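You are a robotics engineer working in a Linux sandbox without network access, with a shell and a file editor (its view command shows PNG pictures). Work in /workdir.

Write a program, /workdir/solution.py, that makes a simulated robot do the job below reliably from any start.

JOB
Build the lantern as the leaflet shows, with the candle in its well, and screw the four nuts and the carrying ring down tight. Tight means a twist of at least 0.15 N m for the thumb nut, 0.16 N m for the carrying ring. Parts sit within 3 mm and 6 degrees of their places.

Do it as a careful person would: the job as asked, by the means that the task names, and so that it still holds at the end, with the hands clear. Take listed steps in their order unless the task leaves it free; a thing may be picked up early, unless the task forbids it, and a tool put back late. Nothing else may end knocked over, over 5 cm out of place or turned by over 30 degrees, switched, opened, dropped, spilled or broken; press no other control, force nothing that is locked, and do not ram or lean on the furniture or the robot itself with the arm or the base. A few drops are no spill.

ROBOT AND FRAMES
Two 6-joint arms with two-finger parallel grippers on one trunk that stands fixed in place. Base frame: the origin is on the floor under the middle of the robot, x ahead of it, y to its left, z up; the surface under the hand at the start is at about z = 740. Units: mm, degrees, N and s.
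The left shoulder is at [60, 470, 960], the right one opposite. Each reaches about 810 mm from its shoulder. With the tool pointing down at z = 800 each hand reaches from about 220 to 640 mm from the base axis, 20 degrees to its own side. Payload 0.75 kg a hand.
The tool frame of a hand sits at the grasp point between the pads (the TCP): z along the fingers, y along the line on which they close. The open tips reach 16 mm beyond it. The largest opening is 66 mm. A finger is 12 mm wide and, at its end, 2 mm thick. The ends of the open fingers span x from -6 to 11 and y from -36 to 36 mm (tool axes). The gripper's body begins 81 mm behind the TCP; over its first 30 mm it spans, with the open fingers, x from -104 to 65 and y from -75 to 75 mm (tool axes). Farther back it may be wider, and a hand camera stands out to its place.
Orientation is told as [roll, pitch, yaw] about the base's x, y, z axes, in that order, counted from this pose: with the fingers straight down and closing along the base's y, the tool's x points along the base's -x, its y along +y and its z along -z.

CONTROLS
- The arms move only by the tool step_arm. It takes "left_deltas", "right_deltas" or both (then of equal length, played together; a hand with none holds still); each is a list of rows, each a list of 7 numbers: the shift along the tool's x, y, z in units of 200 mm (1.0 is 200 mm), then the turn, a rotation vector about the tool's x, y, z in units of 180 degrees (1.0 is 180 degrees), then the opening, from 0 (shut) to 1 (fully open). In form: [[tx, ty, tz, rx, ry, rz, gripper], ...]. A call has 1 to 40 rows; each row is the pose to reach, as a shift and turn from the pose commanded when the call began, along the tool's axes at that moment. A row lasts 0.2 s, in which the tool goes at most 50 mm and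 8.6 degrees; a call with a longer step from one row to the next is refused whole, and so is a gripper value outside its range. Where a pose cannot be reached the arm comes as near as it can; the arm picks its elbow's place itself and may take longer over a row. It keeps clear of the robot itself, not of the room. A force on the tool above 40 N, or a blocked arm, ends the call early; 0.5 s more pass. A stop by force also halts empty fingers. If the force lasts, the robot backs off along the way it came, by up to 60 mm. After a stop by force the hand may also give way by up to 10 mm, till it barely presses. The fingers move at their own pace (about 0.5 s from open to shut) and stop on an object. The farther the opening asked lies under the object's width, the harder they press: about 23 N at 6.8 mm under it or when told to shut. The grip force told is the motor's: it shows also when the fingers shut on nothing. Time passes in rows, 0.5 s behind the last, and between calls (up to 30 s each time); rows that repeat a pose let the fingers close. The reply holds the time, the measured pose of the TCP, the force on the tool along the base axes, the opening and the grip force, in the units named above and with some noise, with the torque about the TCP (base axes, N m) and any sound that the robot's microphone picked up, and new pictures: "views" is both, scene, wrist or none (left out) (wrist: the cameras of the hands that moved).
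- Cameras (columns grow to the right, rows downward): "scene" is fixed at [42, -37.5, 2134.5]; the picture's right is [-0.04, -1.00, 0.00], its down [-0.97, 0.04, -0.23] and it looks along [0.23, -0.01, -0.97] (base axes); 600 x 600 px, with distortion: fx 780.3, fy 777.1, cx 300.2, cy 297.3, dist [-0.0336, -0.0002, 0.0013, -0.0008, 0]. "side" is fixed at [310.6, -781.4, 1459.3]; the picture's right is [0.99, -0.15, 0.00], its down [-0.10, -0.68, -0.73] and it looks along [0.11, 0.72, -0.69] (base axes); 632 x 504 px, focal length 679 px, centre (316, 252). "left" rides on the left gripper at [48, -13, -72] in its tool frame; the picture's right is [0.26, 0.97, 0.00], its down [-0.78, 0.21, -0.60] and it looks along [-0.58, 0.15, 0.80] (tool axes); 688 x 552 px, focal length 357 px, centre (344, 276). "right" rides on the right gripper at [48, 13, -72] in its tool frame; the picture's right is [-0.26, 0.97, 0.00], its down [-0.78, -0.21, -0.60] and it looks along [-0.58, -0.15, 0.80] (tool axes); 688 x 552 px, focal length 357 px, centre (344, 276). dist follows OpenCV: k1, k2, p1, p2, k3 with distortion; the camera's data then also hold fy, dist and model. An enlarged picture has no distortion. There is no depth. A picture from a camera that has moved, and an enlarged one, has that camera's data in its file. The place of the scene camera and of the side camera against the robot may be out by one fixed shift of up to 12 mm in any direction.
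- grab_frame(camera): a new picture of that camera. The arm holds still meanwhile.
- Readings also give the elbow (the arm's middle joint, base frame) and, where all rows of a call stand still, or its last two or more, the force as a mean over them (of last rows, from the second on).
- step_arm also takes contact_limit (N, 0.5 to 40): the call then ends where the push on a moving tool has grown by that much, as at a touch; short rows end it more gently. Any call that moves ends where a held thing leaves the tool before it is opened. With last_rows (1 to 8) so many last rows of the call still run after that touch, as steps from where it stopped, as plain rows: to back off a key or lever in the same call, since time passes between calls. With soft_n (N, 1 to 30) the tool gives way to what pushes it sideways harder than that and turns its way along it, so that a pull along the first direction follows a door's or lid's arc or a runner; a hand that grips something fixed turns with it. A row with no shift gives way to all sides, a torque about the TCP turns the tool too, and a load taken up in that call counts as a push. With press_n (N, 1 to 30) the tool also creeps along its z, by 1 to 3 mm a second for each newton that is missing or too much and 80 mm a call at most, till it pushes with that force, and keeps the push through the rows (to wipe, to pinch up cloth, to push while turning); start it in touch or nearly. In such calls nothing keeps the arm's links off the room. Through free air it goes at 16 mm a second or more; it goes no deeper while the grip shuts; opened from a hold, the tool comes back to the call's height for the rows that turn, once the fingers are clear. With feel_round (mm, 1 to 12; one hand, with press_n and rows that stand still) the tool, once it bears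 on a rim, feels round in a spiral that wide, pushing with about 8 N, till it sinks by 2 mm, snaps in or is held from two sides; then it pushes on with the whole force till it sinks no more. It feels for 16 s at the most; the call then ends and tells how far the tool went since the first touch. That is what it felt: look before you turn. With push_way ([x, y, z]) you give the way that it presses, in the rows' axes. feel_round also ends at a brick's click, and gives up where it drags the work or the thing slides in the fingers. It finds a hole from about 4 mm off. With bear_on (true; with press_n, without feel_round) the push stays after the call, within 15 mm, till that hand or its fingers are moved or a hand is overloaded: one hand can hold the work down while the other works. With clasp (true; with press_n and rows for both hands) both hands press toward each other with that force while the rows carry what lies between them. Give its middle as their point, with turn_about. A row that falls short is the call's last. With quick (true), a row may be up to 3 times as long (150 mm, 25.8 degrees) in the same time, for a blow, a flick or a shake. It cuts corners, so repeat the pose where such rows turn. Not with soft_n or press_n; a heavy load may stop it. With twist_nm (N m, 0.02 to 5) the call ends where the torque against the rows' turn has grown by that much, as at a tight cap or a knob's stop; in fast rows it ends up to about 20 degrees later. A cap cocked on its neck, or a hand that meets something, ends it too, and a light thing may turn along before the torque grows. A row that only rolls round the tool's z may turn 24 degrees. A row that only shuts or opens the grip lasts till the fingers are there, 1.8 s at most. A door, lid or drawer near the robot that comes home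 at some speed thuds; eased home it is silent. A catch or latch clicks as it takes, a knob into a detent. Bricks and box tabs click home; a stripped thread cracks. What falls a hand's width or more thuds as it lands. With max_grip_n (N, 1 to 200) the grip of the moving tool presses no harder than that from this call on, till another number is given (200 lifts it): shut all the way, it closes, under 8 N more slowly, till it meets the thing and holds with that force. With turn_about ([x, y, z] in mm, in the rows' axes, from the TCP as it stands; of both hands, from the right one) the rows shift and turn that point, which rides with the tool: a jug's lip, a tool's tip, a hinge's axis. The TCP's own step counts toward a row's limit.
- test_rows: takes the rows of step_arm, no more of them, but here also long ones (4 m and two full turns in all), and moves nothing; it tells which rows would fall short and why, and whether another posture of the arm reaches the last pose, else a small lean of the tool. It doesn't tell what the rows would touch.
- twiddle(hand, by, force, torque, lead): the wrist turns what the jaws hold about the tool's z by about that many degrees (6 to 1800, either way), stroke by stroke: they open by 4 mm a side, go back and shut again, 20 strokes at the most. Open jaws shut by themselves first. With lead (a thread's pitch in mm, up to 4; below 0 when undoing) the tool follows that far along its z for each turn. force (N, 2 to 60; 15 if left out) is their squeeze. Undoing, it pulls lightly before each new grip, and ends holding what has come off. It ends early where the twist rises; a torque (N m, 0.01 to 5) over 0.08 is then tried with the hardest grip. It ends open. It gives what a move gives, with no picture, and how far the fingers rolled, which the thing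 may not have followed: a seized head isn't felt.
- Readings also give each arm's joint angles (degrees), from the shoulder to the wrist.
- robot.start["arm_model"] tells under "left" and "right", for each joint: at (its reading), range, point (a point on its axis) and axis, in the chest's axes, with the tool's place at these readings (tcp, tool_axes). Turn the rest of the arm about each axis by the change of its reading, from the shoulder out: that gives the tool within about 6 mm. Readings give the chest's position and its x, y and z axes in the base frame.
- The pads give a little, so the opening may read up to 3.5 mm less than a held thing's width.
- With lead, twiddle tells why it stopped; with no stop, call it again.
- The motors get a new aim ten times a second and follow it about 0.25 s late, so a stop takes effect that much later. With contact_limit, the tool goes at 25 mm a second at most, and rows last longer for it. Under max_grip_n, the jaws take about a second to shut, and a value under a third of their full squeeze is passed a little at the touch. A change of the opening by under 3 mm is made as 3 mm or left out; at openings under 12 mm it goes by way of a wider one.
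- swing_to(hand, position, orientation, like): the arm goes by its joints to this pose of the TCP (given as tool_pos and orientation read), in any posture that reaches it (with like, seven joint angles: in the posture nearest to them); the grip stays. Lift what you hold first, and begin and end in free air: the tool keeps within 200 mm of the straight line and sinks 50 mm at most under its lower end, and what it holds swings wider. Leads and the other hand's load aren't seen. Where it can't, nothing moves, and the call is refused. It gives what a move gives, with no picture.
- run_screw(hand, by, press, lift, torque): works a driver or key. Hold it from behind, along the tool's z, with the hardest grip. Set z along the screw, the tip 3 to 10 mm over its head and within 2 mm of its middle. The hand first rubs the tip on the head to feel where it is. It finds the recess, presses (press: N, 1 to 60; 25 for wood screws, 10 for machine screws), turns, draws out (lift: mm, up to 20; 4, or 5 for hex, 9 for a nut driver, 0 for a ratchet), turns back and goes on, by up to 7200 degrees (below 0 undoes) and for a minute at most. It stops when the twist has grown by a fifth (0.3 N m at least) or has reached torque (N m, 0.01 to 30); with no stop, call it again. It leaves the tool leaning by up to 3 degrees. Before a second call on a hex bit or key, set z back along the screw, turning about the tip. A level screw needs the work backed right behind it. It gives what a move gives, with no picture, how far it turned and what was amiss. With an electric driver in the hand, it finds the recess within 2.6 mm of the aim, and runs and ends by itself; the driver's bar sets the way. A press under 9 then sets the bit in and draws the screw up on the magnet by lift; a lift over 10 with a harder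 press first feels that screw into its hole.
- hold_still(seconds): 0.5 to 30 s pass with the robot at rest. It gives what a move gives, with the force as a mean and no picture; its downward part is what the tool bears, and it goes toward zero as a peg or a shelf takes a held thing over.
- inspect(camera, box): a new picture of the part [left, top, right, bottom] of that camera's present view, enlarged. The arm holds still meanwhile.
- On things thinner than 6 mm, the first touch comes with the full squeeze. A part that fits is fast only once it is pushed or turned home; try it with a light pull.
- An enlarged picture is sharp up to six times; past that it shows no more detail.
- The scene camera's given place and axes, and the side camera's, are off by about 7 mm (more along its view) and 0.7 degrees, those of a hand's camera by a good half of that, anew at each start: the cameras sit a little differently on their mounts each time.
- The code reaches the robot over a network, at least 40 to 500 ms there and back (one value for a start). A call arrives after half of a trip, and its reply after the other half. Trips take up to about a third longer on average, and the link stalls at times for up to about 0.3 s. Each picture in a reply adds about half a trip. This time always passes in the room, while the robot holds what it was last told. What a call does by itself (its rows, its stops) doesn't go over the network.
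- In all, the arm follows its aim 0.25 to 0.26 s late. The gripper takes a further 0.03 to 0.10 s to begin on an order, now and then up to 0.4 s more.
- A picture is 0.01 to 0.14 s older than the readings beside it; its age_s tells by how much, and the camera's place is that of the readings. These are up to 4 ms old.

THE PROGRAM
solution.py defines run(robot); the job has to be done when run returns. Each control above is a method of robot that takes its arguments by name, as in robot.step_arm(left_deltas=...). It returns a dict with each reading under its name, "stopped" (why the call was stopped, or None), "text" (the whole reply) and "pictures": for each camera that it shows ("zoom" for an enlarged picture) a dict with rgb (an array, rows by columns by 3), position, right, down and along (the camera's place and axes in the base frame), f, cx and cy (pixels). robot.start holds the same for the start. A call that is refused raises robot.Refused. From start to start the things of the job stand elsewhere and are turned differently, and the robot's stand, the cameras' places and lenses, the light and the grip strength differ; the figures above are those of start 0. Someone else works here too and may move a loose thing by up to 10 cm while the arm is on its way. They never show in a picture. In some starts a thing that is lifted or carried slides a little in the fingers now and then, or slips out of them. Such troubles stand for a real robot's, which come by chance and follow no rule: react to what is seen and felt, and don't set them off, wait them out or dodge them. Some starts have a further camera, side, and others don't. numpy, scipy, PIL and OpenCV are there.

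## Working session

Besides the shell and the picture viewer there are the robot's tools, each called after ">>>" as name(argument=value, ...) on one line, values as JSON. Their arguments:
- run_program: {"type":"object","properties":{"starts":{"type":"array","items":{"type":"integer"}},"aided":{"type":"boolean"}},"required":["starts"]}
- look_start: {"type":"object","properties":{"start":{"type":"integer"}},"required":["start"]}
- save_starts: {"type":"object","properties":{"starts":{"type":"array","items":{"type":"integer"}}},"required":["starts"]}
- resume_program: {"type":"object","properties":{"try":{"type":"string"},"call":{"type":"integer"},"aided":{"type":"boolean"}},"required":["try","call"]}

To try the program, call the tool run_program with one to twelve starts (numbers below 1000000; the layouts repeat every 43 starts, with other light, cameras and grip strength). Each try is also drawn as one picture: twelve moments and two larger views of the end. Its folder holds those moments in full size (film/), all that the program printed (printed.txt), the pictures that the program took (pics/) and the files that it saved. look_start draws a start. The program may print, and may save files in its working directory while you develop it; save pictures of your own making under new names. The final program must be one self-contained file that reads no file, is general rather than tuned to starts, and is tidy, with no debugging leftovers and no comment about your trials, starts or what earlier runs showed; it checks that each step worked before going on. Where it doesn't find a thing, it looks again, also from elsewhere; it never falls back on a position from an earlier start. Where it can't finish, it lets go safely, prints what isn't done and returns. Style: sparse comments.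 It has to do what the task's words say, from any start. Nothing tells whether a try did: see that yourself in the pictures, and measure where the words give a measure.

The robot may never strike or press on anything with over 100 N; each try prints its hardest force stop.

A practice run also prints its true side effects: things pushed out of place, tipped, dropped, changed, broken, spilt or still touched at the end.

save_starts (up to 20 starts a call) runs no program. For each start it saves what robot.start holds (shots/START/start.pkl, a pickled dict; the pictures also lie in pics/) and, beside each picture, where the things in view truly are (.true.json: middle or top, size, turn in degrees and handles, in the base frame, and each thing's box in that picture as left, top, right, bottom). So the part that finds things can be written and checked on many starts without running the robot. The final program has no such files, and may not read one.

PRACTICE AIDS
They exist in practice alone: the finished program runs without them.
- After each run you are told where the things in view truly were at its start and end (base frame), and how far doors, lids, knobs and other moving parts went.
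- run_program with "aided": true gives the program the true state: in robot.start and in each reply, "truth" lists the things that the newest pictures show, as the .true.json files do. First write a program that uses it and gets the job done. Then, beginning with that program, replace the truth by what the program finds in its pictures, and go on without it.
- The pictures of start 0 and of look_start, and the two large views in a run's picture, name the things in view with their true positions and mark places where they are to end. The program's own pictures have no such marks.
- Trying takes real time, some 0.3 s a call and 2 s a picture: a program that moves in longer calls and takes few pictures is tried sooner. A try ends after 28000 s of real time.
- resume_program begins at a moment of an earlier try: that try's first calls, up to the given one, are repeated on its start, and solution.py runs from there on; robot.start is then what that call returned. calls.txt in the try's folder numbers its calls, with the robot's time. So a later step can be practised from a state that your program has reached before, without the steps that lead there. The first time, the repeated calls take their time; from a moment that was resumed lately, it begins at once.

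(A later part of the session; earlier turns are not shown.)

```bash
cd /workdir; cat dev/hj.py; echo ------; cat dev/h.py; echo ------; cat dev/dry.py; echo -----; cat dev/dryall.sh; cat dev/build.sh; cat dev/ld.py
```

```text
# dev harness for the Job: logging, overlays, checkpoints
from h import *
import functools,os,traceback,glob
class D: robot=None; job=None; fits=[]; truth=None; n0=0; save=True; depth=0; plans=False
def L(*a): D.robot.note('  '*D.depth+' '.join(str(x) for x in a))
_m=World.measure
def measure(s,view,camera,bodies,*a,**k):
    f=_m(s,view,camera,bodies,*a,**k); f.body=bodies[0]; f.n=len(bodies); D.fits.append(f); return f
World.measure=measure
def fs(f): return f"{f.body.kind}{'+' if f.n>1 else ''}:{f.share:.2f}/{f.count}{'' if f.good else '!'}{f'(s{f.surprise:.0f})' if f.surprise>14 else ''}"
def jpg(view,fits,name):
    overlay(view,fits,name+'.jpg')
def true_of(b):
    c=[t for k,T,t in true_poses(D.robot.truth or []) if k==b.kind]
    if not c: return ''
    t=min(c,key=lambda t:norm(np.array(t['centre'])-b.middle)); return f"true {t['centre']} z{t['foot_top_z'][0]} y{t['yaw']:.0f} t{t['tilt']}"
_look=Hands.look
def look_(s,arm,*w):
    D.fits=[]; r=_look(s,arm,*w); jpg(s.view,D.fits,f'v{D.robot.n:04d}')
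    o=f"LOOK v{D.robot.n} {' '.join(fs(f) for f in D.fits if f.count>12 or f.body in w)}"
    for b in w[:1]:
        seats=[x for x in s.seats.get(b.kind,[]) if x.parent.found]
        x=min(seats,key=lambda x:norm(x.T[:2,3]-b.p[:2])) if seats else None
        o+=f" | miss {np.round(x.miss(b),1).tolist()}" if x and norm(x.T[:2,3]-b.p[:2])<25 else f" | at {np.round(b.middle,1).tolist()} y{yaw_of(b.T):.0f}"
        o+=' '+true_of(b)
    L(o); return r
Hands.look=look_
_disc=Sight.discover
def disc(s,body,*a,**k):
    D.fits=[]; r=_disc(s,body,*a,**k); L('DISCOVER',body.kind,r,np.round(body.middle).tolist(),*map(fs,D.fits)); return r
Sight.discover=disc
def traced(cls,name):
    f=getattr(cls,name)
    @functools.wraps(f)
    def g(s,*a,**k):
        L('>',name,*[x if isinstance(x,str) else getattr(x,'kind',None) or getattr(x,'hand',None) or '' for x in a]); D.depth+=1
        try: return f(s,*a,**k)
        except Trouble as e:
            if not getattr(e,'told',0): e.told=1; L('TROUBLE',e); print(f'#{D.robot.n} t{D.robot.t:.0f} trouble in {name}: {e}')
            raise
        finally: D.depth-=1
    setattr(cls,name,g)
for n in 'survey calibrate refind install peek make_room enter lower screw ferry rerack move_base recover put_back set_down'.split():
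    for c in(Hands,Job):
        if n in c.__dict__: traced(c,n)
_pm=sol.plan_move
def pm(arms,body,T,*a,**k):
    t=time.time(); m=_pm(arms,body,T,*a,**k)
    if D.robot and m and D.plans: L(f'PLAN {body.kind} {m.arm.hand} cost {m.cost:.1f} tilt {180-lean_of(T@m.taken):.0f}/{180-lean_of(m.target@m.held):.0f} spot {np.round(apply(m.held,PAD)).tolist()} to {np.round(m.target[:3,3]).tolist()} {time.time()-t:.1f}s')
    return m
sol.plan_move=pm
_fetch=Hands.reach_for
def fetch_(s,m,body):
    L(f'PLAN {body.kind} {m.arm.hand} cost {m.cost:.1f} tilt {180-lean_of(body.T@m.taken):.0f}/{180-lean_of(m.target@m.held):.0f} camz {(m.target@m.held)[2,0]:.2f} w{m.width} spot {np.round(apply(m.held,PAD)).tolist()} to {np.round(m.target[:3,3]).tolist()}'); return _fetch(s,m,body)
Hands.reach_for=fetch_
_tg=Job.tighten
def tg(arm):
    r=_tg(arm); L(f'TIGHTEN {r:.3f}'); D.tq.append(round(float(r),2)); return r
Job.tighten=staticmethod(tg); D.tq=[]
_rg=Hands.read_grooves
def rg(s,*a):
    r=_rg(s,*a)
    if r and s.surveyed: L('GROOVES changed')
    return r
Hands.read_grooves=rg
_adv=Job.advance
def adv(s):
    tag=s.unfinished()[0].kind if s.sited else 'prep'; _adv(s); checkpoint(s,tag)
    if D.stop and D.stop(s): raise KeyboardInterrupt
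Job.advance=adv; D.stop=None
class Rec(Logged):
    truth=None; t=0
    def __getattr__(s,name):
        f=Logged.__getattr__(s,name)
        def call(**k):
            r=f(**k); s.truth=r.get('truth',s.truth); s.t=r.get('time_s',s.t); return r
        return call
def bind(job,robot):
    job.robot=robot
    for a in job.arms: a.robot=robot
def checkpoint(job,tag):
    r=job.robot; bind(job,None); v=job.__dict__.pop('view',None)
    pickle.dump(job,open(f'ck{r.n}.pkl','wb')); bind(job,r); job.view=v
    L(f'CHECKPOINT {r.n} t{r.t} {tag}')
def begin(robot,ck=None):
    D.robot=robot=Rec(robot)
    if ck:
        job=pickle.load(open(f'/workdir/runs/{ck[0]}/ck{ck[1]}.pkl','rb')); bind(job,robot); robot.n=ck[1]
        for k,g in job.world.parts.items():
            for b in g: b.shape=SHAPES[k]
    else: job=Job(robot)
    D.job=job; return job
def cal(job):
    for a in job.arms: L('CAL',a.hand,a.joints.offsets,'wrist',untwist(a.wrist.local),'cam',untwist(inv(a.mount)@a.camera.local))
def scene_overlay(job,name='scene.jpg',cam='scene'):
    s=job.sight(cam); im=s.view.rgb[...,::-1].copy()
    for b in job.world.bodies: draw(im,s.view,s.camera,b)
    cv2.imwrite(name,im)

def finish(job,stop=None):
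    D.stop=stop
    import builtins; sol.print=lambda *a,**k:(None if isinstance(a[0],Trouble) else builtins.print(*a))
    try: job.build(); print('DONE' if not job.unfinished() else 'NOT DONE '+job.unfinished()[0].kind,f't{D.robot.t:.0f}',D.tq)
    except KeyboardInterrupt: print('stopped')
    except Exception as e: L(traceback.format_exc()); print(repr(e))
    cal(job)
def resync(job,robot,n):
    job.robot.n=n
    for a in job.arms: a.read(robot.start); a.aim=a.q.copy(); a.opening=min(a.gap,66)
def zoom(arm,p,w=57,name=None):
    v=arm.picture(); u=v.pixels(apply(inv(arm.camera.T),p)); u=np.clip(u,w+1,(v.w-w-1,v.h-w-1)).astype(int).tolist()
    z=arm.picture([u[0]-w,u[1]-w,u[0]+w,u[1]+w]); keep(D.job.world,arm,z,'zoom'); return z
------
# dev harness
import sys,pickle,json; sys.path.insert(0,'/workdir/dev')
from sol import *
import sol
np.set_printoptions(precision=2,suppress=True,linewidth=170)
KIND={'lantern base':'base','grooved corner post':'post','lantern pane':'pane','flameless pillar candle':'candle','lantern roof':'roof','copper cowl':'cowl','thumb nut':'nut'}
def true_poses(truth):
    out=[]
    for t in truth:
        k=KIND.get(t['name'])
        if k: out.append((k,flat(*t['centre'][:2],t['foot_top_z'][0],t['yaw']),t))
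    return out
def saved(s):
    st=pickle.load(open(f'/workdir/shots/{s}/start.pkl','rb')); truth={}
    for c in st['pictures']:
        for t in json.load(open(f'/workdir/shots/{s}/pics/000_{c}.true.json'))['things']: truth[t['name'],tuple(t['centre'])]=t
    tp=true_poses(truth.values()); c=np.mean([T[:3,3] for k,T,_ in tp if k=='pane'],0)
    return st,tp+[('rack',flat(c[0],c[1],740),0),('board',flat(c[0]+40,c[1]-365,740),0)]
def draw(im,view,cam,b,col=(0,255,0)):
    P=b.shape.outline(apply(inv(b.T),cam.p))[0]; P=apply(inv(cam.T)@b.T,P)
    for u in view.pixels(P[P[:,2]>10]):
        if abs(u).max()<3000: cv2.circle(im,(int(u[0]*8),int(u[1]*8)),5,col,-1,cv2.LINE_AA,3)
def down(p,yaw=0,tilt=0,toward=0):
    return pose(p,rot(tilt*np.cross(-Z,heading(toward)))@rot((0,0,yaw))@TOOL_DOWN)
def aim_camera(arm,target,dist,toward,slope,v=-0.35):
    """tool pose whose camera sees target at picture height v, from the given direction"""
    ray=heading(toward)*np.cos(np.radians(slope))-Z*np.sin(np.radians(slope))
    best=None
    for roll in range(0,360,15):
        a=arm.camera.local[:3,:3]@unit([0,v,1]); k=np.cross(a,ray); R=rot(ray*roll)@rot(unit(k)*np.degrees(np.arccos(a@ray)))
        T=pose(target-ray*dist-R@arm.camera.local[:3,3],R); q=arm.solve(T)
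        if (q<LOWEST).any() or (q>HIGHEST).any(): continue
        c=T[2,2]*100+abs(q[5])*.1
        if best is None or c<best[0]: best=c,T
N=[0]
def overlay(view,fits,name=None,scale=1):
    im=view.rgb[...,::-1].copy(); im=(255*(im/255.)**.75).astype(np.uint8)
    if scale!=1: im=cv2.resize(im,None,fx=scale,fy=scale,interpolation=cv2.INTER_CUBIC)
    for f in fits:
        for (u,v),h in zip(f.uv,f.hit): cv2.circle(im,(int(((u+.5)*scale-.5)*8),int(((v+.5)*scale-.5)*8)),6,((0,255,0) if f.good else (255,200,0)) if h else (0,0,255),-1,cv2.LINE_AA,3)
    cv2.imwrite(name or f'o{N[0]:03d}.png',im); N[0]+=1
def keep(world,arm,v,tag):
    pickle.dump(dict(rgb=v.rgb,f=v.f,c=v.c,cam=arm.camera.T,tool=arm.T,gap=arm.gap,hand=arm.hand,tag=tag,bodies=[(b.kind,b.T) for b in world.bodies]),open(f'k{N[0]:03d}.pkl','wb')); cv2.imwrite(f'k{N[0]:03d}.png',v.rgb[...,::-1]); N[0]+=1
USUAL=('time_s','left_','right_','chest','left joints','right joints')
class Logged:
    def __init__(s,robot):
        s.r=robot; s.start=robot.start; s.Refused=robot.Refused; s.f=open('log.txt','w'); s.n=0; s.t0=time.time()
    def note(s,*a): print(*a,file=s.f,flush=True)
    def __getattr__(s,name):
        def call(**k):
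            s.n+=1
            h='left' if 'left_deltas' in k or k.get('hand')=='left' else 'right'
            rows=k.get(h+'_deltas'); o={a:b for a,b in k.items() if 'deltas' not in a}
            head=f"#{s.n} [{time.time()-s.t0:.0f}] {name.replace('step_arm',h[0].upper())} {o or ''}"
            if rows: head+=f" {len(rows)}r {np.round(np.array(rows[-1])*[200,200,200,180,180,180,66],1).tolist()}"
            try: r=getattr(s.r,name)(**k)
            except Exception as e: s.note(head,'REFUSED',e); raise
            if h+'_tool_pos' in r:
                head+=f" -> t{r['time_s']} {r[h+'_tool_pos']} {r[h+'_orientation']} F{r.get(h+'_mean force',r[h+'_contact_force'])} M{r[h+'_moment']} gap {r[h+'_finger_gap']} g{r[h+'_grip_force']}"
                ex=[l for l in r['text'].split('\n') if not l.startswith(USUAL)]
                if ex: head+='\n      ! '+' | '.join(ex)
            if name not in('grab_frame','inspect'): s.note(head)
            return r
        return call
def spy(robot,p,w=40,cam='side',name=None):
    c=robot.start['pictures'][cam]; v=View(c); u=v.pixels(apply(inv(v.told),p)); u=np.clip(u,w+1,(v.w-w-1,v.h-w-1))
    r=robot.inspect(camera=cam,box=[int(u[0]-w),int(u[1]-w),int(u[0]+w),int(u[1]+w)])
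    cv2.imwrite(name or f'o{N[0]:03d}.png',(255*(r['pictures']['zoom']['rgb'][...,::-1]/255.)**.75).astype(np.uint8)); N[0]+=1
    return r
def go(a,T,z=1030):
    up=lambda T:a.solve(pose([*T[:2,3],max(T[2,3],z)],T[:3,:3]))
    path=a.curve([up(a.T),up(T),a.solve(T)]); return a.play(path+path[-1:])
def err(a,b,target): return untwist(inv(target)@b.T)
def rows(l,g): return [[*map(float,np.array(x,float)/(200,200,200,180,180,180)),g/66] for x in l]
def spy0(robot,p,w=40,cam='side',st=0):
    c=pickle.load(open(f'/workdir/shots/{st}/start.pkl','rb'))['pictures'][cam]; v=View(c); u=v.pixels(apply(inv(v.told),p)); u=np.clip(u,w+1,(v.w-w-1,v.h-w-1))
    r=robot.inspect(camera=cam,box=[int(u[0]-w),int(u[1]-w),int(u[0]+w),int(u[1]+w)])
    cv2.imwrite(f'o{N[0]:03d}.png',(255*(r['pictures']['zoom']['rgb'][...,::-1]/255.)**.75).astype(np.uint8)); N[0]+=1
    return r
------
# kinematic dry run of the planning on the saved layouts
import sys; sys.path.insert(0,'/workdir/dev')
from h import *
class Fake:
    def __init__(s,st): s.start=st
def setup(n):
    st,tp=saved(n); job=Job(Fake(st)); w=job.world; r=np.random.default_rng(n)
    for k in('base','rack','board','roof','candle','cowl'):
        w.one(k).rest([T for kk,T,_ in tp if kk==k][0])
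    for p,yaw in zip(w.parts['post'],(90,0,0,-90)): pass
    for p in w.parts['post']:
        T=min([T for k,T,_ in tp if k=='post'],key=lambda T:norm(T[:3,3]-p.p)); p.local=inv(w.one('board').T)@T
    dx,dy=w.one('rack').p[:2]-(455,150); job.front=195+dx
    w.one('leaflet').rest(flat(640+dx,dy+50,TABLE))
    nuts=[T for k,T,_ in tp if k=='nut']
    def free():
        while 1:
            p=np.array([r.uniform(225,340)+dx,r.uniform(-380,300)+dy,TABLE])
            if Relief(w).height(p,34)<TABLE+1: return p
    for b,T in zip(w.parts['nut'],nuts): b.rest(T)
    for b in w.parts['nut'][len(nuts):]: b.rest(flat(*free()))
    w.one('ring').rest(flat(*free(),r.uniform(0,360))@ways_to_rest('ring')[0][0])
    for a in job.arms: a.arrive(forward(a.hand,PARKED))
    job.map_table()
    return job
def d(move,T): return f"{move.arm.hand[0]}{move.cost:.0f}/{180-lean_of(T@move.taken):.0f}"
def dry(n):
    job=setup(n); o=[f'{n}:']; t=time.time()
    job.search=lambda *a,**k:None
    job.reach_for=lambda move,body:o.append(f'f-{body.kind}')
    job.close_on=job.lift=lambda *a:None
    job.set_down=lambda arm,body,T: body.rest(T)
    job.insert=lambda arm,body,slot,T: body.put(inv(slot.parent.T)@T,slot.parent,np.ones(6))
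    def mb():
        c,way,holds=plan_carry(job.arms,job.base,job.site,Relief(job.world,[job.base]))
        o.append(f'B{job.site[0,3]:.0f},{job.site[1,3]:.0f},{yaw_of(job.site):.0f} c{c:.0f}'); job.base.rest(way[-1])
    job.move_base=mb
    try:
        job.make_room()
        for kind,seats in job.seats.items():
            k=0
            while any(s.body is None for s in seats):
                k+=1; assert k<9
                body,seat,move=job.choose(kind)
                if move is None: (job.rerack if kind=='pane' else job.ferry)(body); continue
                if move.cost>(17 if kind=='ring' else 7): o.append(kind+':'+d(move,body.T))
                body.put(inv(seat.parent.T)@move.target,seat.parent,np.ones(6)); body.seat=seat
    except Exception as e: o.append(f'FAIL {e!r}')
    print(' '.join(o),f'{time.time()-t:.0f}s',flush=True)
if __name__=='__main__':
    for n in map(int,sys.argv[1:]): dry(n)
-----
export OMP_NUM_THREADS=1; cd /workdir; (python3 dev/dry.py $(seq 0 21) > /tmp/d1.txt 2>&1 &  python3 dev/dry.py $(seq 22 42) > /tmp/d2.txt 2>&1; wait); cat /tmp/d1.txt /tmp/d2.txt
#!/bin/bash
cat /workdir/dev/src/*.py > /workdir/dev/sol.py
import sys,re; sys.path.insert(0,'/workdir/dev')
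from hj import *
from PIL import Image
def load(run,n):
    calls=[int(l.split()[0]) for l in open(f'/workdir/runs/{run}/calls.txt') if 'grab_frame' in l or 'inspect' in l]
    pics=sorted((int(os.path.basename(p).split('_')[0]),p) for p in glob.glob(f'/workdir/runs/{run}/pics/*.png')); pics=[p for p in pics if p[0]]
    n=min(c for c in calls if c>=n); p=pics[calls.index(n)-len(calls)][1]
    d=json.load(open(p[:-3]+'json')); d['rgb']=np.array(Image.open(p).convert('RGB')); return View(d)
def ck(run,n):
    job=pickle.load(open(f'/workdir/runs/{run}/ck{n}.pkl','rb'))
    for k,g in job.world.parts.items():
        for b in g: b.shape=SHAPES[k]
    return job
def crop(v,u,w,s=4,g=.55):
    im=v.rgb[max(u[1]-w,0):max(u[1]-w,0)+2*w,u[0]-w:u[0]+w,::-1]; im=(255*(im/255.)**g).astype(np.uint8); return cv2.resize(im,None,fx=s,fy=s,interpolation=cv2.INTER_CUBIC)
```

```bash
cd /workdir; cat dev/src/10_geom.py dev/src/20_shapes.py
```

```text
from functools import cache

import cv2
import numpy as np
from scipy.optimize import linear_sum_assignment
from scipy.spatial import ConvexHull
from scipy.spatial.transform import Rotation

X, Y, Z = np.eye(3)
SIDE = {"left": -1, "right": 1}
TOOL_DOWN = np.diag([-1.0, 1.0, -1.0])
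CORNERS = [(1, 1), (-1, 1), (-1, -1), (1, -1)]
UPPER, FORE, HAND = float(np.hypot(60, 300)), 300.0, 199.75
MAX_GAP, TIP, TABLE = 66.0, 17.3, 740.0
rng = np.random.default_rng(0)


class Trouble(Exception):
    """A step did not work out."""


# ---------------------------------------------------------------- geometry

def norm(v):
    return np.linalg.norm(v, axis=-1)


def unit(v):
    v = np.asarray(v, float)
    return v / (norm(v)[..., None] + 1e-12)


def rot(v):
    return cv2.Rodrigues(np.radians(np.asarray(v, float)))[0]


def rotvec(R):
    return np.degrees(Rotation.from_matrix(R[:3, :3]).as_rotvec())


def pose(p=(0, 0, 0), R=None):
    T = np.eye(4)
    T[:3, 3] = p
    if R is not None:
        T[:3, :3] = R
    return T


def flat(x, y, z, yaw=0.0):
    return pose((x, y, z), rot((0, 0, yaw)))


def inv(T):
    return pose(-T[:3, :3].T @ T[:3, 3], T[:3, :3].T)


def apply(T, P):
    return np.asarray(P, float) @ T[:3, :3].T + T[:3, 3]


def shifted(T, d):
    return pose(d) @ T


def turned(T, turn, about):
    return pose(about) @ pose(R=rot(turn)) @ pose(-np.asarray(about)) @ T


def twist(x):
    return pose(x[:3], rot(x[3:]))


def untwist(T):
    return np.r_[T[:3, 3], rotvec(T)]


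def yaw_of(T):
    return np.degrees(np.arctan2(T[1, 0] - T[0, 1], T[0, 0] + T[1, 1]))


def lean_of(T):
    return np.degrees(np.arccos(np.clip(T[..., 2, 2], -1, 1)))


def wrap(a, period=360):
    return (a + period / 2) % period - period / 2


def heading(deg):
    return np.array([np.cos(np.radians(deg)), np.sin(np.radians(deg)), 0.0])


def skew(v):
    return np.array([[0, -v[2], v[1]], [v[2], 0, -v[0]], [-v[1], v[0], 0]])


def adjoint(T):
    A = np.zeros((6, 6))
    A[:3, :3] = A[3:, 3:] = T[:3, :3]
    A[:3, 3:] = np.radians(skew(T[:3, 3]) @ T[:3, :3])
    return A


def shoulder(hand):
    return np.array([60.0, -470.0 * SIDE[hand], 960.0])


def chain(hand, q):
    """The tool's pose, and each joint's axis and a point on it."""
    s, start = SIDE[hand], shoulder(hand)
    R1 = rot((0, 0, s * q[0]))
    R2 = R1 @ rot((0, q[1], 0))
    R3 = R2 @ rot((0, q[2], 0))
    R4 = R3 @ rot((0, 0, s * q[3]))
    R5 = R4 @ rot((0, q[4], 0))
    elbow = start + R2 @ (60, 0, 300)
    wrist = elbow + FORE * R3[:, 2]
    axes = np.array([s * Z, R1[:, 1], R1[:, 1], s * R3[:, 2], R4[:, 1], s * R5[:, 2]])
    points = np.array([start, start, elbow, wrist, wrist, wrist])
    return pose(wrist + HAND * R5[:, 2], R5 @ rot((0, 0, s * q[5]))), axes, points


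def forward(hand, q):
    return chain(hand, q)[0]


def inverse(hand, T, near=None):
    """Joint angles for one pose or many, with the elbow up; near chooses between the two wrist postures."""
    s = SIDE[hand]
    w = T[..., :3, 3] - HAND * T[..., :3, 2] - shoulder(hand)
    turn = np.arctan2(w[..., 1], w[..., 0])
    bend = np.arccos(np.clip((norm(w) ** 2 - UPPER ** 2 - FORE ** 2) / (2 * UPPER * FORE), -1, 1))
    lift = np.arctan2(norm(w[..., :2]), w[..., 2]) - np.arctan2(FORE * np.sin(bend), UPPER + FORE * np.cos(bend))
    across = np.stack([-np.sin(turn), np.cos(turn), 0 * turn], -1)
    along = np.stack([np.cos(turn) * np.sin(lift + bend), np.sin(turn) * np.sin(lift + bend), np.cos(lift + bend)], -1)
    M = np.stack([np.cross(across, along), across, along], -2) @ T[..., :3, :3]
    crook = np.arctan2(60, 300)
    q = np.degrees(np.stack([s * turn, lift - crook, bend + crook, s * np.arctan2(M[..., 1, 2], M[..., 0, 2]),
                             np.arccos(np.clip(M[..., 2, 2], -1, 1)), s * np.arctan2(M[..., 2, 1], -M[..., 2, 0])], -1))
    if near is not None:
        other = np.r_[q[:3], wrap(q[3] + 180), -q[4], wrap(q[5] + 180)]
        if abs(wrap(other - near)).sum() < abs(wrap(q - near)).sum():
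            return other
    return q


# ---------------------------------------------------------------- shapes

def box(lo, hi):
    return np.array([(x, y, z) for x in (lo[0], hi[0]) for y in (lo[1], hi[1]) for z in (lo[2], hi[2])], float)


def prism(radius, z0, z1, at=(0, 0), top=None, sides=10):
    ring = np.array([heading(a) for a in np.arange(sides) * 360 / sides])
    return np.vstack([ring * radius + (*at, z0), ring * (top or radius) + (*at, z1)])


def square(half, at=(0, 0), depth=None):
    return [(at[0] + a * half, at[1] + b * (depth or half)) for a, b in ((-1, -1), (1, -1), (1, 1), (-1, 1))]


class Solid:
    """A convex hull."""

    def __init__(self, points):
        self.points = np.asarray(points, float)
        planes = np.unique(ConvexHull(self.points).equations.round(6), axis=0)
        self.normals, self.offsets = planes[:, :3], -planes[:, 3]
        self.middle = (self.points.min(0) + self.points.max(0)) / 2
        self.radius = norm(self.points - self.middle).max()

    def hides(self, P, eye, grow=-0.15):
        ray = unit(eye - P)
        rate, room = ray @ self.normals.T, self.offsets + grow - P @ self.normals.T
        t = room / np.where(abs(rate) < 1e-9, 1e-9, rate)
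        enter = np.maximum(np.where(rate <= -1e-9, t, -1e9).max(1), 0.8)
        return enter < np.minimum(np.where(rate > -1e-9, t, 1e9).min(1), norm(eye - P))

    def distance(self, P):
        return (P @ self.normals.T - self.offsets).max(-1)

    @cache
    def skin(self, step):
        """Points on the surface, about step apart."""
        found = [self.points]
        for corners in self.points[ConvexHull(self.points).simplices]:
            n = int(norm(corners - corners[[1, 2, 0]]).max() * 1.3 / step) + 1
            a, b = np.tril_indices(n + 1)
            found.append(np.stack([n - a, a - b, b], 1) @ corners / n)
        P = np.vstack(found)
        first = np.unique(np.round(P / step) @ (1, 1e3, 1e6), return_index=True)[1]
        return P[np.union1d(first, range(len(self.points)))]


class Shape:
    """A part as its creases, the outlines of its round pieces, and convex solids."""

    def __init__(self):
        self.creases, self.rounds, self.solids = [], [], []
        self.groups, self.clear = 0, False

    def line(self, a, b, face, other=None, step=4.0):
        a, b = np.array(a, float), np.array(b, float)
        n = max(2, round(norm(b - a) / step))
        for t in (np.arange(n) + 0.5) / n:
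            self.creases.append([*a + (b - a) * t, *unit(b - a), *face, *(face if other is None else other), self.groups])
        self.groups += 1

    def loop(self, corners, z, face=Z, outer=True, step=4.0):
        for a, b in zip(corners, corners[1:] + corners[:1]):
            out = unit((b[1] - a[1], a[0] - b[0], 0))
            self.line((*a, z), (*b, z), out if face is None else face, out if outer else None, step)

    def circle(self, at, radius, n, face=Z, outer=True):
        for k in range(n):
            out = heading(k * 360 / n)
            first = out if face is None else face
            self.creases.append([*at + radius * out, *np.cross(Z, out), *first, *(out if outer else first),
                                 self.groups + 4 * k // n])
        self.groups += 4

    def cylinder(self, at, radius, z0, z1, n):
        self.rounds += [[*at, z, *Z, radius, self.groups] for z in np.linspace(z0, z1, n)]
        self.groups += 2

    def hoop(self, middle, radius, tube, n):
        outs = [np.array([h[0], 0, h[1]]) for h in map(heading, np.arange(n) * 360 / n)]
        for k, out in enumerate(outs):
            self.rounds.append([*middle + radius * out, *np.cross(Y, out), tube, self.groups + 2 * (4 * k // n)])
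        self.groups += 8
        for a, b in zip(outs[::4], outs[4::4] + outs[:1]):
            self.solid([middle + c * (radius + r) + y * Y for c in (a, b) for r in (-2, 2) for y in (-2, 2)])

    def block(self, lo, hi, step=4.0, foot=True):
        corners = [(lo[0], lo[1]), (hi[0], lo[1]), (hi[0], hi[1]), (lo[0], hi[1])]
        self.loop(corners, hi[2], step=step)
        if foot:
            self.loop(corners, lo[2], face=-Z, step=2 * step)
        self.solid(box(lo, hi))

    def solid(self, points):
        self.solids.append(Solid(points))

    def done(self):
        self.creases = np.array(self.creases).reshape(-1, 13)
        self.rounds = np.array(self.rounds).reshape(-1, 8)
        self.points = np.vstack([s.points for s in self.solids])
        self.middle = (self.points.min(0) + self.points.max(0)) / 2
        self.skin, self.hull = (np.vstack([s.skin(step) for s in self.solids]) for step in (3, 16))
        return self

    def outline(self, eye):
        """Edge points, their directions and their edge numbers, as seen from eye."""
        c = self.creases
        ray = unit(eye - c[:, :3])
        c = c[np.maximum((ray * c[:, 6:9]).sum(1), (ray * c[:, 9:12]).sum(1)) > (0.0 if self.clear else 0.08)]
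        P, G, group = [c[:, :3]], [c[:, 3:6]], [c[:, 12]]
        r = self.rounds
        ray = eye - r[:, :3]
        ray -= (ray * r[:, 3:6]).sum(1, keepdims=True) * r[:, 3:6]
        cos = r[:, 6:7] / (norm(ray)[:, None] + 1e-9)
        ok = cos[:, 0] < 0.8
        r, ray, cos = r[ok], unit(ray[ok]), cos[ok]
        for k, side in enumerate((1, -1)):
            P.append(r[:, :3] + r[:, 6:7] * (cos * ray + side * np.sqrt(1 - cos ** 2) * np.cross(r[:, 3:6], ray)))
            G.append(r[:, 3:6])
            group.append(r[:, 7] + k)
        P, G, group = np.vstack(P), np.vstack(G), np.concatenate(group).astype(int)
        ok = norm(np.cross(unit(eye - P), G)) > (0.04 if self.clear else 0.12)
        return P[ok], G[ok], group[ok]


def base_shape():
    s = Shape()
    s.block((-72, -72, 0), (72, 72, 24))
    s.circle(24 * Z, 23.4, 24, outer=False)
    for a, b in CORNERS:
        at = (50 * a, 50 * b)
        s.loop(square(11.7, at), 24, outer=False, step=5)
        s.cylinder(at, 2.75, 45, 140, 16)
        s.cylinder(at, 2.9, 149, 153, 3)
        s.solid(prism(2.7, 24, 157, at, sides=6))
    return s.done()


def post_shape():
    s = Shape()
    w, g, k = 10.87, 2.05, 6.2
    s.loop([(-w, -w), (w, -w), (w, -g), (k, -g), (k, g), (w, g), (w, w), (g, w), (g, k), (-g, k), (-g, w), (-w, w)],
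           120, step=2.5)
    s.circle(120 * Z, 3.45, 12, outer=False)
    s.loop(square(w), 0, face=-Z, step=3)
    for a, b in CORNERS:
        s.line((a * w, b * w, 0), (a * w, b * w, 120), a * X, b * Y, step=6)
    for a in (-g, g):
        s.line((w, a, 0), (w, a, 120), X, step=10)
        s.line((a, w, 0), (a, w, 120), Y, step=10)
    s.solid(box((-w, -w, 0), (w, w, 120)))
    return s.done()


def board_shape():
    s = Shape()
    s.block((-59.8, -59.8, 0), (59.8, 59.8, 10))
    for a, b in CORNERS:
        s.solid(prism(2.5, 10, 36, (35 * a, 35 * b), sides=4))
    return s.done()


def rack_shape():
    s = Shape()
    s.block((-99.8, -57.9, 0), (99.8, 57.9, 20))
    return s.done()


def roof_shape():
    s = Shape()
    s.block((-68, -68, 0), (68, 68, 8))
    for a, b in CORNERS:
        s.circle(np.array([50 * a, 50 * b, 8.0]), 3.85, 12, outer=False)
    s.block((-16.9, -16.9, 8), (16.9, 16.9, 43.9), step=3, foot=False)
    s.solid(np.vstack([box((-34, -34, 7), (34, 34, 8)), box((-16, -16, 8), (16, 16, 17))]))
    s.cylinder((0, 0), 3.05, 48, 65, 6)
    s.solid(prism(3, 44, 68, sides=6))
    return s.done()


def pane_shape():
    s = Shape()
    s.clear = True
    rim = [(43.5, 2), (43.5, 85), (43.5, 111.6), (41.5, 113.6), (20, 113.6)]
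    rim = [(41.5, 0)] + rim + [(-x, z) for x, z in rim[::-1]] + [(-41.5, 0)]
    for face in (Y, -Y):
        def bar(x0, z0, x1, z1):
            s.line((x0, 1.55 * face[1], z0), (x1, 1.55 * face[1], z1), face, step=6)
        for up in (1, -1):
            bar(-31, 56.8 + up * 50.8, 31, 56.8 + up * 50.8)
            for a in (1, -1):
                bar(a * 2.45, 56.8, a * 37.4, 56.8 + up * 50.8)
                bar(0, 56.8 + up * 3.55, a * 32.5, 56.8 + up * 50.8)
        for (x0, z0), (x1, z1) in zip(rim, rim[1:] + rim[:1]):
            out = unit((z1 - z0, 0, x0 - x1))
            s.line((x0, 1.5 * face[1], z0), (x1, 1.5 * face[1], z1), unit(30 * face + out), out, 3 if z0 + z1 > 180 else 5)
    for a in (1, -1):
        s.line((a * 43.5, -1.2, 111.6), (a * 43.5, 1.2, 111.6), unit((a, 0, 1)), step=0.4)
        s.line((a * 41.5, -1.2, 113.6), (a * 41.5, 1.2, 113.6), Z, step=0.6)
    s.solid(box((-43.5, -1.5, 0), (43.5, 1.5, 113.6)))
    return s.done()


def nut_shape():
    s = Shape()
    s.circle(13 * Z, 10.1, 24)
    s.circle(3 * Z, 10.2, 24, face=-Z)
    s.circle(13 * Z, 3.4, 16, outer=False)
    s.cylinder((0, 0), 10.3, 5, 11, 3)
    s.solid(np.vstack([prism(10.1, 3, 13), prism(7, 0, 3)]))
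    return s.done()


def cowl_shape():
    s = Shape()
    s.circle(9 * Z, 27, 36)
    s.circle(0 * Z, 27, 36, face=-Z)
    s.circle(16 * Z, 3.75, 12, outer=False)
    s.solid(np.vstack([prism(26.8, 0, 9), prism(5, 9, 16)]))
    return s.done()


def candle_shape():
    s = Shape()
    s.circle(61.5 * Z, 21.8, 32)
    s.circle(62 * Z, 18, 24, outer=False)
    s.circle(0 * Z, 22, 32, face=-Z)
    s.cylinder((0, 0), 22, 6, 56, 10)
    s.solid(prism(21.6, 0, 61.8))
    s.solid(prism(3, 60, 76, sides=4))
    return s.done()


def ring_shape():
    s = Shape()
    s.circle(10.8 * Z, 11.9, 28)
    s.circle(0 * Z, 11.9, 28, face=-Z)
    s.circle(0 * Z, 3.35, 8, face=-Z, outer=False)
    s.cylinder((0, 0), 11.9, 2, 9, 4)
    s.solid(np.vstack([prism(11.8, 0, 10.8), prism(3, 11, 13.5)]))
    s.hoop(28.7 * Z, 15, 2.9, 40)
    return s.done()


def leaflet_shape():
    s = Shape()
    up, face = np.array([151.5, 0, 262.4]), np.array([-0.866, 0, 0.5])
    corners = [214 * Y, -214 * Y, up - 214 * Y, up + 214 * Y]
    for a, b in zip(corners, corners[1:] + corners[:1]):
        s.line(a, b, face, step=12)
    s.solid([c - depth * face for c in corners for depth in (0, 3)])
    return s.done()


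def fingertips_shape(gap):
    s = Shape()
    for side in (1, -1):
        for edge in (((9.6, 0.1, 17.3), (-2.3, -0.1, 17.0)), ((-2.3, -0.1, 17.0), (-17.0, 3.9, -25)),
                     ((7.4, 2.3, 17.3), (13.1, 13.4, -10))):
            s.line(*((np.array(edge) + gap / 2 * Y) * (1, side, 1)), unit((1, 0, -1)), step=2)
    s.solid(box((-1, -1, 0), (1, 1, 1)))
    s.clear = True
    return s.done()


def finger_solid(side):
    levels = ((TIP, -2.5, 9.8, 0, 2.3), (-38, -22, 24, 3, 24), (-52, -27, 27, 4, 26), (-81, -19, 19, 5, 26))
    return Solid([(x, side * y, z) for z, x0, x1, y0, y1 in levels for x in (x0, x1) for y in (y0, y1)])


SHAPES = {"base": base_shape(), "post": post_shape(), "board": board_shape(), "rack": rack_shape(),
          "roof": roof_shape(), "pane": pane_shape(), "nut": nut_shape(), "cowl": cowl_shape(),
          "candle": candle_shape(), "ring": ring_shape(), "leaflet": leaflet_shape()}
FINGERS = {side: finger_solid(side) for side in (1, -1)}
PALM = [Solid(box((-20, -76, -106), (30, 76, -81))), Solid(box((-119, -22, -140), (25, 22, -94))),
        Solid(box((-32, -32, -225), (32, 32, -100)))]
LENS = Solid(box((20, -26, -96), (65, 26, -74)))
LIMB = Solid(box((-30, -30, -20), (30, 30, 320)))
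PLATFORM = Solid(box((-400, -640, 700), (168, 640, 836)))
```

```bash
cd /workdir; cat dev/src/30_view.py dev/src/40_world.py
```

```text
# ---------------------------------------------------------------- pictures

class View:
    LINEAR = ((np.arange(256) / 255.0) ** 2.2).astype(np.float32)

    def __init__(self, picture):
        self.rgb = np.ascontiguousarray(picture["rgb"])
        self.h, self.w = self.rgb.shape[:2]
        U, _, V = np.linalg.svd(np.array([picture["right"], picture["down"], picture["along"]]).T)
        self.told = pose(picture["position"], U @ V)
        self.f = np.array([picture["f"], picture.get("fy", picture["f"])])
        self.c = np.array([picture["cx"], picture["cy"]]) - 0.5
        self.dist = picture.get("dist")
        self.linear = cv2.GaussianBlur(self.LINEAR[self.rgb], (0, 0), 0.7)
        self.soft = cv2.GaussianBlur(self.rgb.astype(np.float32), (0, 0), 0.9)
        self.fields = {}

    def pixels(self, P):
        x = P[..., :2] / np.maximum(P[..., 2:], 1e-3)
        if self.dist is not None:
            k1, k2, p1, p2, k3 = self.dist
            a, b = x[..., 0], x[..., 1]
            r = np.minimum(a * a + b * b, 2)
            x = np.stack([a * k + 2 * p1 * a * b + p2 * (r + 2 * a * a),
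                          b * k + p1 * (r + 2 * b * b) + 2 * p2 * a * b], -1)
        return x * self.f + self.c

    def inside(self, uv, border=3):
        return ((uv > border) & (uv < (self.w - 1 - border, self.h - 1 - border))).all(-1)

    def lookup(self, image, uv):
        uv = np.asarray(uv)
        u = np.clip(np.rint(uv[..., 0]), 0, self.w - 1).astype(np.intp)
        v = np.clip(np.rint(uv[..., 1]), 0, self.h - 1).astype(np.intp)
        return image[v, u]

    def edge_field(self, blur):
        """Edge directions as doubled-angle vectors, so that clutter cancels when they are blurred."""
        if not self.fields:
            gx, gy = (cv2.Sobel(self.soft, cv2.CV_32F, a, 1 - a, scale=1 / 8) for a in (1, 0))
            xx, xy, yy = (gx * gx).mean(2), (gx * gy).mean(2), (gy * gy).mean(2)
            self.grain = max(0.35, float(np.sqrt(np.percentile(xx + yy, 40))))
            scale = xx + yy + (3.5 * self.grain + 0.01 * self.soft.mean(2)) ** 2
            self.fields[0] = np.dstack([(xx - yy) / scale, 2 * xy / scale])
        if blur not in self.fields:
            self.fields[blur] = cv2.GaussianBlur(self.fields[0], (0, 0), blur) * max(1.0, 0.6 * blur)
        return self.fields[blur]

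    def edges_across(self, uv, normal, reach=5):
        """Offsets and strengths of the edges that cross each normal."""
        self.edge_field(0)
        steps = np.arange(-reach - 1, reach + 1.01, 0.5)
        along = normal[:, ::-1] * (-1, 1)
        strips = []
        for a in (-1.5, 0, 1.5):
            at = ((uv + a * along)[:, None] + steps[None, :, None] * normal[:, None]).astype(np.float32)
            strips.append(cv2.remap(self.linear, at[..., 0], at[..., 1], cv2.INTER_CUBIC,
                                    borderMode=cv2.BORDER_REPLICATE))
        strip = np.maximum(np.mean(strips, 0), 0)
        slope = norm(strip[:, 3:-1] - strip[:, 1:-3])
        level = 255 * strip ** (1 / 2.2)
        strength = norm(level[:, 3:-1] - level[:, 1:-3])[:, 1:-1] / np.sqrt(3) / self.grain
        a, b, c = slope[:, :-2], slope[:, 1:-1], slope[:, 2:]
        peak = (b >= a) & (b > c) & (strength > 1.8)
        sideways = np.abs(255 * np.maximum(strips[0], 0) ** (1 / 2.2) - 255 * np.maximum(strips[2], 0) ** (1 / 2.2))
        peak &= sideways[:, 3:-3].mean(2) / 3 / self.grain < 0.5 * strength + 0.3
        offset = steps[3:-3] + 0.25 * (a - c) / np.minimum(a - 2 * b + c, -1e-9) * peak
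        return offset, np.where(peak, strength / (strength + 4), 0)


class Fit:
    """A shape's pose in a picture, as a twist away from where it was expected."""

    def __init__(self, x, info=None, hit=(), uv=(), surprise=0.0):
        self.x, self.info, self.hit, self.uv, self.surprise = x, info, hit, uv, surprise
        self.hits, self.count = int(np.sum(hit)), len(hit)
        self.share = self.hits / max(self.count, 1)
        self.good = False


def project_edges(view, T, P, G):
    """Pixels, normals and their change with a twist of the shape, for its edge points P along G."""
    Pc = apply(T, P)
    uv = view.pixels(Pc)
    x, y, z = Pc.T
    D = np.zeros((len(P), 2, 3))
    D[:, 0, 0], D[:, 1, 1] = view.f[0] / z, view.f[1] / z
    D[:, 0, 2], D[:, 1, 2] = -view.f[0] * x / z ** 2, -view.f[1] * y / z ** 2
    D = D @ T[:3, :3]
    normal = unit(np.einsum("nij,nj->ni", D, G))[:, ::-1] * (1, -1)
    return uv, normal, np.concatenate([D, np.radians(np.cross(P[:, None], D))], 2)


def search(view, T, P, G, cov, tries):
    """Twists, drawn from the prior and annealed, that lay the edge points on edges of the picture."""
    keep = rng.permutation(len(P))[:160]
    uv, normal, J = project_edges(view, T, P[keep], G[keep])
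    spread = np.sqrt(np.einsum("nij,jk,nik->", J, cov, J) / len(uv))
    if spread < 1.2:
        return [np.zeros(6)]
    wanted = np.stack([normal[:, 0] ** 2 - normal[:, 1] ** 2, 2 * normal[:, 0] * normal[:, 1]], 1).astype(np.float32)
    prior = np.linalg.inv(cov)
    motion = np.einsum("nij,nik->jk", J, J) / len(uv)
    J = J.reshape(-1, 6).T
    xs = 1.2 * rng.standard_normal((int(tries * np.clip(spread / 8, 0.3, 3)), 6)) @ np.linalg.cholesky(cov).T
    xs[0] = 0
    for blur in [b for b in (8, 5, 3, 3, 2, 2) if b < spread / 3] + [1.5, 1, 1]:
        at = uv + (xs @ J).reshape(len(xs), -1, 2)
        score = (view.lookup(view.edge_field(blur), at) * wanted).sum(2) * view.inside(at, 0)
        score = score.mean(1) - 0.004 * np.einsum("ni,ij,nj->n", xs, prior, xs)
        order = xs[np.argsort(-score)[:400]]
        best, free = [], np.ones(len(order), bool)
        while free.any() and len(best) < 24:
            best.append(order[free.argmax()])
            d = order - best[-1]
            free &= np.einsum("ni,ij,nj->n", d, motion, d) > (0.8 * blur) ** 2
        step = np.linalg.cholesky(np.linalg.inv(4 * motion / blur ** 2 + 3 * prior))
        counts = np.ceil(tries / 10 / (1 + np.arange(len(best)))).astype(int) + 10
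        xs = np.repeat(best, counts, 0)
        xs = np.vstack([best, xs + rng.standard_normal(xs.shape) @ step.T])
    return best[:3] + [np.zeros(6)]


def refine(view, T, edges, cov, x):
    prior = np.linalg.inv(cov)
    for round_, widths in enumerate([(2.5, 2, 1.5)] + 3 * [(1.5, 1, 1)]):
        at = T @ twist(x)
        P, G, group = edges(at)
        if len(P) < 8:
            return Fit(x)
        uv, normal, J = project_edges(view, at, P, G)
        J = np.einsum("ni,nij->nj", normal, J)
        offset, strength = view.edges_across(uv, normal)
        rows, dx = np.arange(len(P)), np.zeros(6)
        for width in widths:
            miss = offset - (J @ dx)[:, None]
            k = (strength * np.exp(-0.5 * (miss / width) ** 2)).argmax(1)
            weight = strength[rows, k] / (1 + (miss[rows, k] / (0.6 * width)) ** 2) ** 2
            # the points of one edge share much of their error
            weight /= 0.3 ** 2 + 0.2 ** 2 * np.bincount(group, weight)[group]
            info = J.T @ (weight[:, None] * J)
            dx = np.linalg.solve(info + prior, J.T @ (weight * offset[rows, k]) - prior @ x)
        x = untwist(twist(x) @ twist(dx))
        if round_ and np.std(J @ dx) < 0.3:
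            break
    hit = (strength[rows, k] > 0.35) & (abs(offset[rows, k] - J @ dx) < 0.9)
    return Fit(x, info, hit, uv, float(x @ prior @ x))


def match(view, T, edges, cov, spread, tries=2500):
    """The best fit of a shape expected at T in the camera's frame; edges(T) gives its visible edge points."""
    P, G, _ = edges(T)
    if len(P) < 8:
        return Fit(np.zeros(6))
    fits = [refine(view, T, edges, cov, x) for x in search(view, T, P, G, spread, tries)]
    return max(fits, key=lambda f: f.hits - 0.3 * f.count - 0.3 * f.surprise)


# ---------------------------------------------------------------- what is where

FIT_NOISE = np.diag([0.08, 0.08, 0.08, 0.03, 0.03, 0.03]) ** 2
EDGE_ON_NOISE = np.diag([1.5, 0.08, 1.5, 0.03, 1.5, 0.03]) ** 2
ROUGH_NOISE = np.diag([1, 1, 2, 0.4, 0.4, 0.3]) ** 2


class Frame:
    """A pose in its parent's frame. Its error is six states of the world's Kalman filter."""

    def __init__(self, world, local, parent, sd):
        self.world, n = world, len(world.P)
        self.at = slice(n, n + 6)
        world.P = np.pad(world.P, (0, 6))
        world.frames.append(self)
        self.put(local, parent, sd)

    @property
    def T(self):
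        return self.local if self.parent is None else self.parent.T @ self.local

    @property
    def p(self):
        return self.T[:3, 3]

    def put(self, local, parent, sd):
        self.local, self.parent = local, parent
        self.world.P[self.at] = self.world.P[:, self.at] = 0
        self.loosen(sd)

    def loosen(self, sd, about=np.eye(4)):
        A = adjoint(about)
        self.world.P[self.at, self.at] += A @ np.diag(np.square(sd)) @ A.T

    def attach(self, parent):
        local, J = self.T, self.jacobian()
        if parent is not None:
            local, J = inv(parent.T) @ local, self.jacobian_in(parent)
        A = np.eye(len(self.world.P))
        A[self.at] = J
        self.local, self.parent, self.world.P = local, parent, A @ self.world.P @ A.T

    def own_jacobian(self):
        return np.eye(6)

    def jacobian(self):
        J = np.zeros((6, len(self.world.P)))
        if self.parent is not None:
            J = adjoint(inv(self.local)) @ self.parent.jacobian()
        J[:, self.at] = self.own_jacobian()
        return J

    def jacobian_in(self, other):
        return self.jacobian() - adjoint(inv(self.T) @ other.T) @ other.jacobian()

    def doubt_in(self, other):
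        H = self.jacobian_in(other)
        return H @ self.world.P @ H.T

    def correct(self, x):
        self.local = self.local @ twist(x)

    def under(self, other):
        return self is other or (self.parent is not None and self.parent.under(other))


class Joints(Frame):
    """The wrist's flange, from the joints' readings and their unknown offsets."""

    def __init__(self, world, hand, q):
        self.hand, self.q, self.offsets = hand, q, np.zeros(6)
        root = Frame(world, pose(shoulder(hand)), None, (4, 4, 4, 0.3, 0.3, 0.3))
        super().__init__(world, np.eye(4), root, (1, 1, 1.3, 2, 2.5, 2.5))
        self.correct(0)

    def correct(self, x):
        self.offsets = self.offsets + x
        self.local = shifted(forward(self.hand, self.q + self.offsets), -shoulder(self.hand))

    def own_jacobian(self):
        T, axes, points = chain(self.hand, self.q + self.offsets)
        return np.hstack([np.radians(np.cross(axes, T[:3, 3] - points)) @ T[:3, :3], axes @ T[:3, :3]]).T


class Body(Frame):
    def __init__(self, world, kind):
        super().__init__(world, np.eye(4), None, np.ones(6))
        self.kind, self.shape = kind, SHAPES[kind]
        self.found, self.seat = False, None

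    @property
    def middle(self):
        return apply(self.T, self.shape.middle)

    def solids(self):
        return [(self.T, s) for s in self.shape.solids]

    def load(self):
        """This body and all that stands on it."""
        return [self] + [b for group in self.world.parts.values() for b in group if b is not self and b.under(self)]

    def nudge(self, shift, turn, lift=0.0, lean=0.0):
        """Allows for a move along the table, and perhaps a little off it."""
        self.loosen((shift, shift, lift, lean, lean, turn), inv(self.T) @ pose(self.middle))
        if lean_of(self.T) > 30:
            self.loosen((0.3, 0.3, 0.3, 2, 2, 12))

    def rest(self, T, shift=2.0, turn=2.0):
        self.put(T, None, np.zeros(6))
        self.nudge(shift, turn, *((0.1, 0.03) if lean_of(T) < 1 else (0.7, 6)))
        self.seat = None
        for body in self.load():
            body.found = True

    def forget(self):
        self.put(self.T, None, np.ones(6))
        self.seat = None
        for body in self.load():
            body.found = False


class Seat:
    """Where a part belongs, and how far above that it first meets what guides it."""

    def __init__(self, kind, parent, local, period, entry):
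        self.kind, self.parent, self.local, self.period, self.entry = kind, parent, local, period, entry
        self.bite = {"ring": 1.3, "nut": 2.5, "candle": 2.5}.get(kind, 4.5)
        self.thread, self.tight = kind in ("nut", "ring"), False

    @property
    def T(self):
        return self.parent.T @ self.local

    @property
    def body(self):
        return next((b for b in self.parent.world.parts[self.kind] if b.seat is self), None)

    @property
    def holder(self):
        return self.parent.parent or self.parent

    @property
    def done(self):
        return self.body is not None and self.tight == self.thread

    @property
    def empty(self):
        return not any(b.found and b.parent not in b.world.tools and norm(b.p - self.T[:3, 3]) < 15
                       for b in self.parent.world.parts[self.kind])

    def targets(self, T=None):
        T = self.T if T is None else T
        return [T @ flat(0, 0, (self.entry - 4) * self.thread, yaw) for yaw in range(0, 360, self.period or 15)]

    def nearest(self, body):
        yaw = yaw_of(inv(self.T) @ body.T)
        return self.T @ flat(0, 0, 0, yaw - wrap(yaw, self.period) if self.period else yaw)

    def miss(self, body):
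        return untwist(inv(self.nearest(body)) @ body.T)

    def sunk(self, body):
        """How far a body's foot has gone in; of a wide one, its highest corner."""
        P = body.shape.points * (self.kind in ("pane", "roof"))
        return self.entry - apply(inv(self.T) @ body.T, P[P[:, 2] < 0.1])[:, 2].max()

    def guides(self, body):
        x = self.miss(body)
        return norm(x[:2]) < 3.5 and 0.6 * self.bite < self.sunk(body) < self.entry + 4 and norm(x[3:5]) < 12 and abs(x[5]) < 25

    def holds(self, body):
        x = self.miss(body)
        return norm(x[:2]) < 2.9 and abs(x[2]) < 2.7 and norm(x[3:]) < 5.5

    def takes(self, body):
        return self.guides(body) if self.thread else self.holds(body)


class World:
    def __init__(self):
        self.P, self.frames, self.arms = np.zeros((0, 0)), [], {}
        self.parts = {kind: [Body(self, kind) for _ in range(4 if kind in ("post", "pane", "nut") else 1)]
                      for kind in SHAPES}
        base, roof, board, rack = map(self.one, ("base", "roof", "board", "rack"))
        self.seats = {
            "post": [Seat("post", base, flat(50 * a, 50 * b, 19, 180 + 90 * k), 360, 138) for k, (a, b) in enumerate(CORNERS)],
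            "candle": [Seat("candle", base, flat(0, 0, 19), 0, 5)],
            "pane": [Seat("pane", base, flat(0, 0, 24, 90 * k) @ flat(0, 50, 0), 180, 115) for k in range(4)],
            "roof": [Seat("roof", base, flat(0, 0, 139), 90, 18)],
            "cowl": [Seat("cowl", roof, flat(0, 0, 44), 0, 24)],
            "nut": [Seat("nut", base, flat(50 * a, 50 * b, 147), 0, 10) for a, b in CORNERS],
            "ring": [Seat("ring", roof, flat(0, 0, 60), 0, 8)]}
        self.slots = {"post": [Seat("post", board, flat(35 * a, 35 * b, 10), 90, 26) for a, b in CORNERS],
                      "pane": [Seat("pane", rack, flat(x, 0, 6, 90), 180, 14) for x in (-75, -25, 25, 75)]}
        for kind, sd in (("post", (0.5, 0.5, 0.2, 0.1, 0.1, 1)), ("pane", (1, 0.4, 0.2, 1, 0.1, 0.3))):
            for body, slot in zip(self.parts[kind], self.slots[kind]):
                body.put(slot.local, slot.parent, sd)

    @property
    def bodies(self):
        return [b for group in self.parts.values() for b in group if b.found]

    @property
    def tools(self):
        return [arm.tool for arm in self.arms.values()]

    def one(self, kind):
        return self.parts[kind][0]

    def absorb(self, H, cov, x, info):
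        """Takes in the best twist x of a measurement with the prior cov and the information info."""
        prior = np.linalg.inv(cov)
        gain = self.P @ H.T @ prior
        self.P = self.P - gain @ (cov - np.linalg.inv(info + prior)) @ gain.T
        self.P = (self.P + self.P.T) / 2
        step = gain @ x
        for frame in self.frames:
            frame.correct(step[frame.at])

    def assume(self, body, T, sd):
        """Takes in that a body lies within sd of the pose T, which rides with its parent."""
        H = body.jacobian_in(body.parent)
        cov, info = H @ self.P @ H.T + FIT_NOISE, np.diag(1 / np.square(sd))
        self.absorb(H, cov, np.linalg.solve(info + np.linalg.inv(cov), info @ untwist(inv(body.T) @ T)), info)

    def screens(self, camera, but=()):
        """What may hide an edge: solids in the camera's frame, each with a margin."""
        back = inv(camera.T)
        found = [(back @ T, s, 0.5) for b in self.bodies if b not in but and not b.shape.clear for T, s in b.solids()]
        found.append((back, PLATFORM, 3))
        for arm in self.arms.values():
            if camera is arm.camera:
                found += [(back @ T, s, -2 if but and but[0].shape.clear else 0.6) for T, s in arm.fingers(arm.T)]
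            else:
                found += [(back @ T, s, 5) for T, s in arm.solids()]
        return found

    @staticmethod
    def unhidden(view, P, screens):
        """Which of the points P, in the camera's frame, show in the view."""
        ok = (P[:, 2] > 15) & view.inside(view.pixels(P))
        rays, far = unit(P), norm(P)
        for T, solid, margin in screens:
            middle = apply(T, solid.middle)
            reach = solid.radius + margin
            near = ok & (norm(np.cross(rays, middle)) < reach) & (far > norm(middle) - reach)
            if near.any():
                back = inv(T)
                ok[near] = ~solid.hides(apply(back, P[near]), back[:3, 3], margin)
        return ok

    def edges(self, view, parts, screens):
        """A function that gives the visible edge points of some rigidly joined shapes at a pose."""
        def visible(T):
            found = []
            for k, (shape, local) in enumerate(parts):
                P, G, group = shape.outline(inv(T @ local)[:3, 3])
                found.append((apply(local, P), G @ local[:3, :3].T, group + 100 * k))
            P, G, group = map(np.concatenate, zip(*found))
            own = [(T @ local, s, -0.15) for shape, local in parts if not shape.clear for s in shape.solids]
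            ok = self.unhidden(view, apply(T, P), screens + own)
            return P[ok], G[ok], group[ok]
        return visible

    def fit(self, view, camera, bodies, noise=FIT_NOISE, near=None):
        """Fits bodies as one rigid group, looking no farther than near (mm and degrees) if that is given."""
        first = bodies[0]
        H = first.jacobian_in(camera)
        cov = spread = H @ self.P @ H.T + noise
        if near is not None:
            A = adjoint(pose(first.shape.middle))
            spread = np.linalg.inv(np.linalg.inv(cov) + np.linalg.inv(A @ np.diag(np.repeat(near, 3) ** 2.0) @ A.T))
        edges = self.edges(view, [(b.shape, inv(first.T) @ b.T) for b in bodies], self.screens(camera, bodies))
        fit = match(view, inv(camera.T) @ first.T, edges, cov, spread)
        fit.H, fit.cov = H, cov
        return fit

    def prefer(self, view, camera, body, others, bonus, noise=FIT_NOISE):
        """Moves a body to one of some other local poses if that fits clearly better. Tells whether it did."""
        options, scores = [body.local] + others, []
        for body.local in options:
            fit = self.fit(view, camera, [body], noise)
            scores.append(fit.hits - 0.65 * fit.count - 0.3 * fit.surprise + bonus * (not scores))
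        body.local = options[int(np.argmax(scores))]
        return body.local is not options[0]

    def measure(self, view, camera, bodies, least=0.55, **options):
        """As fit, and a good fit corrects the estimate."""
        fit = self.fit(view, camera, bodies, **options)
        fit.good = fit.hits >= 12 and fit.share >= least and fit.surprise < (80 if fit.hits > 10 + 0.7 * fit.count else 30)
        if fit.good:
            self.absorb(fit.H, fit.cov, fit.x, fit.info)
        return fit
```

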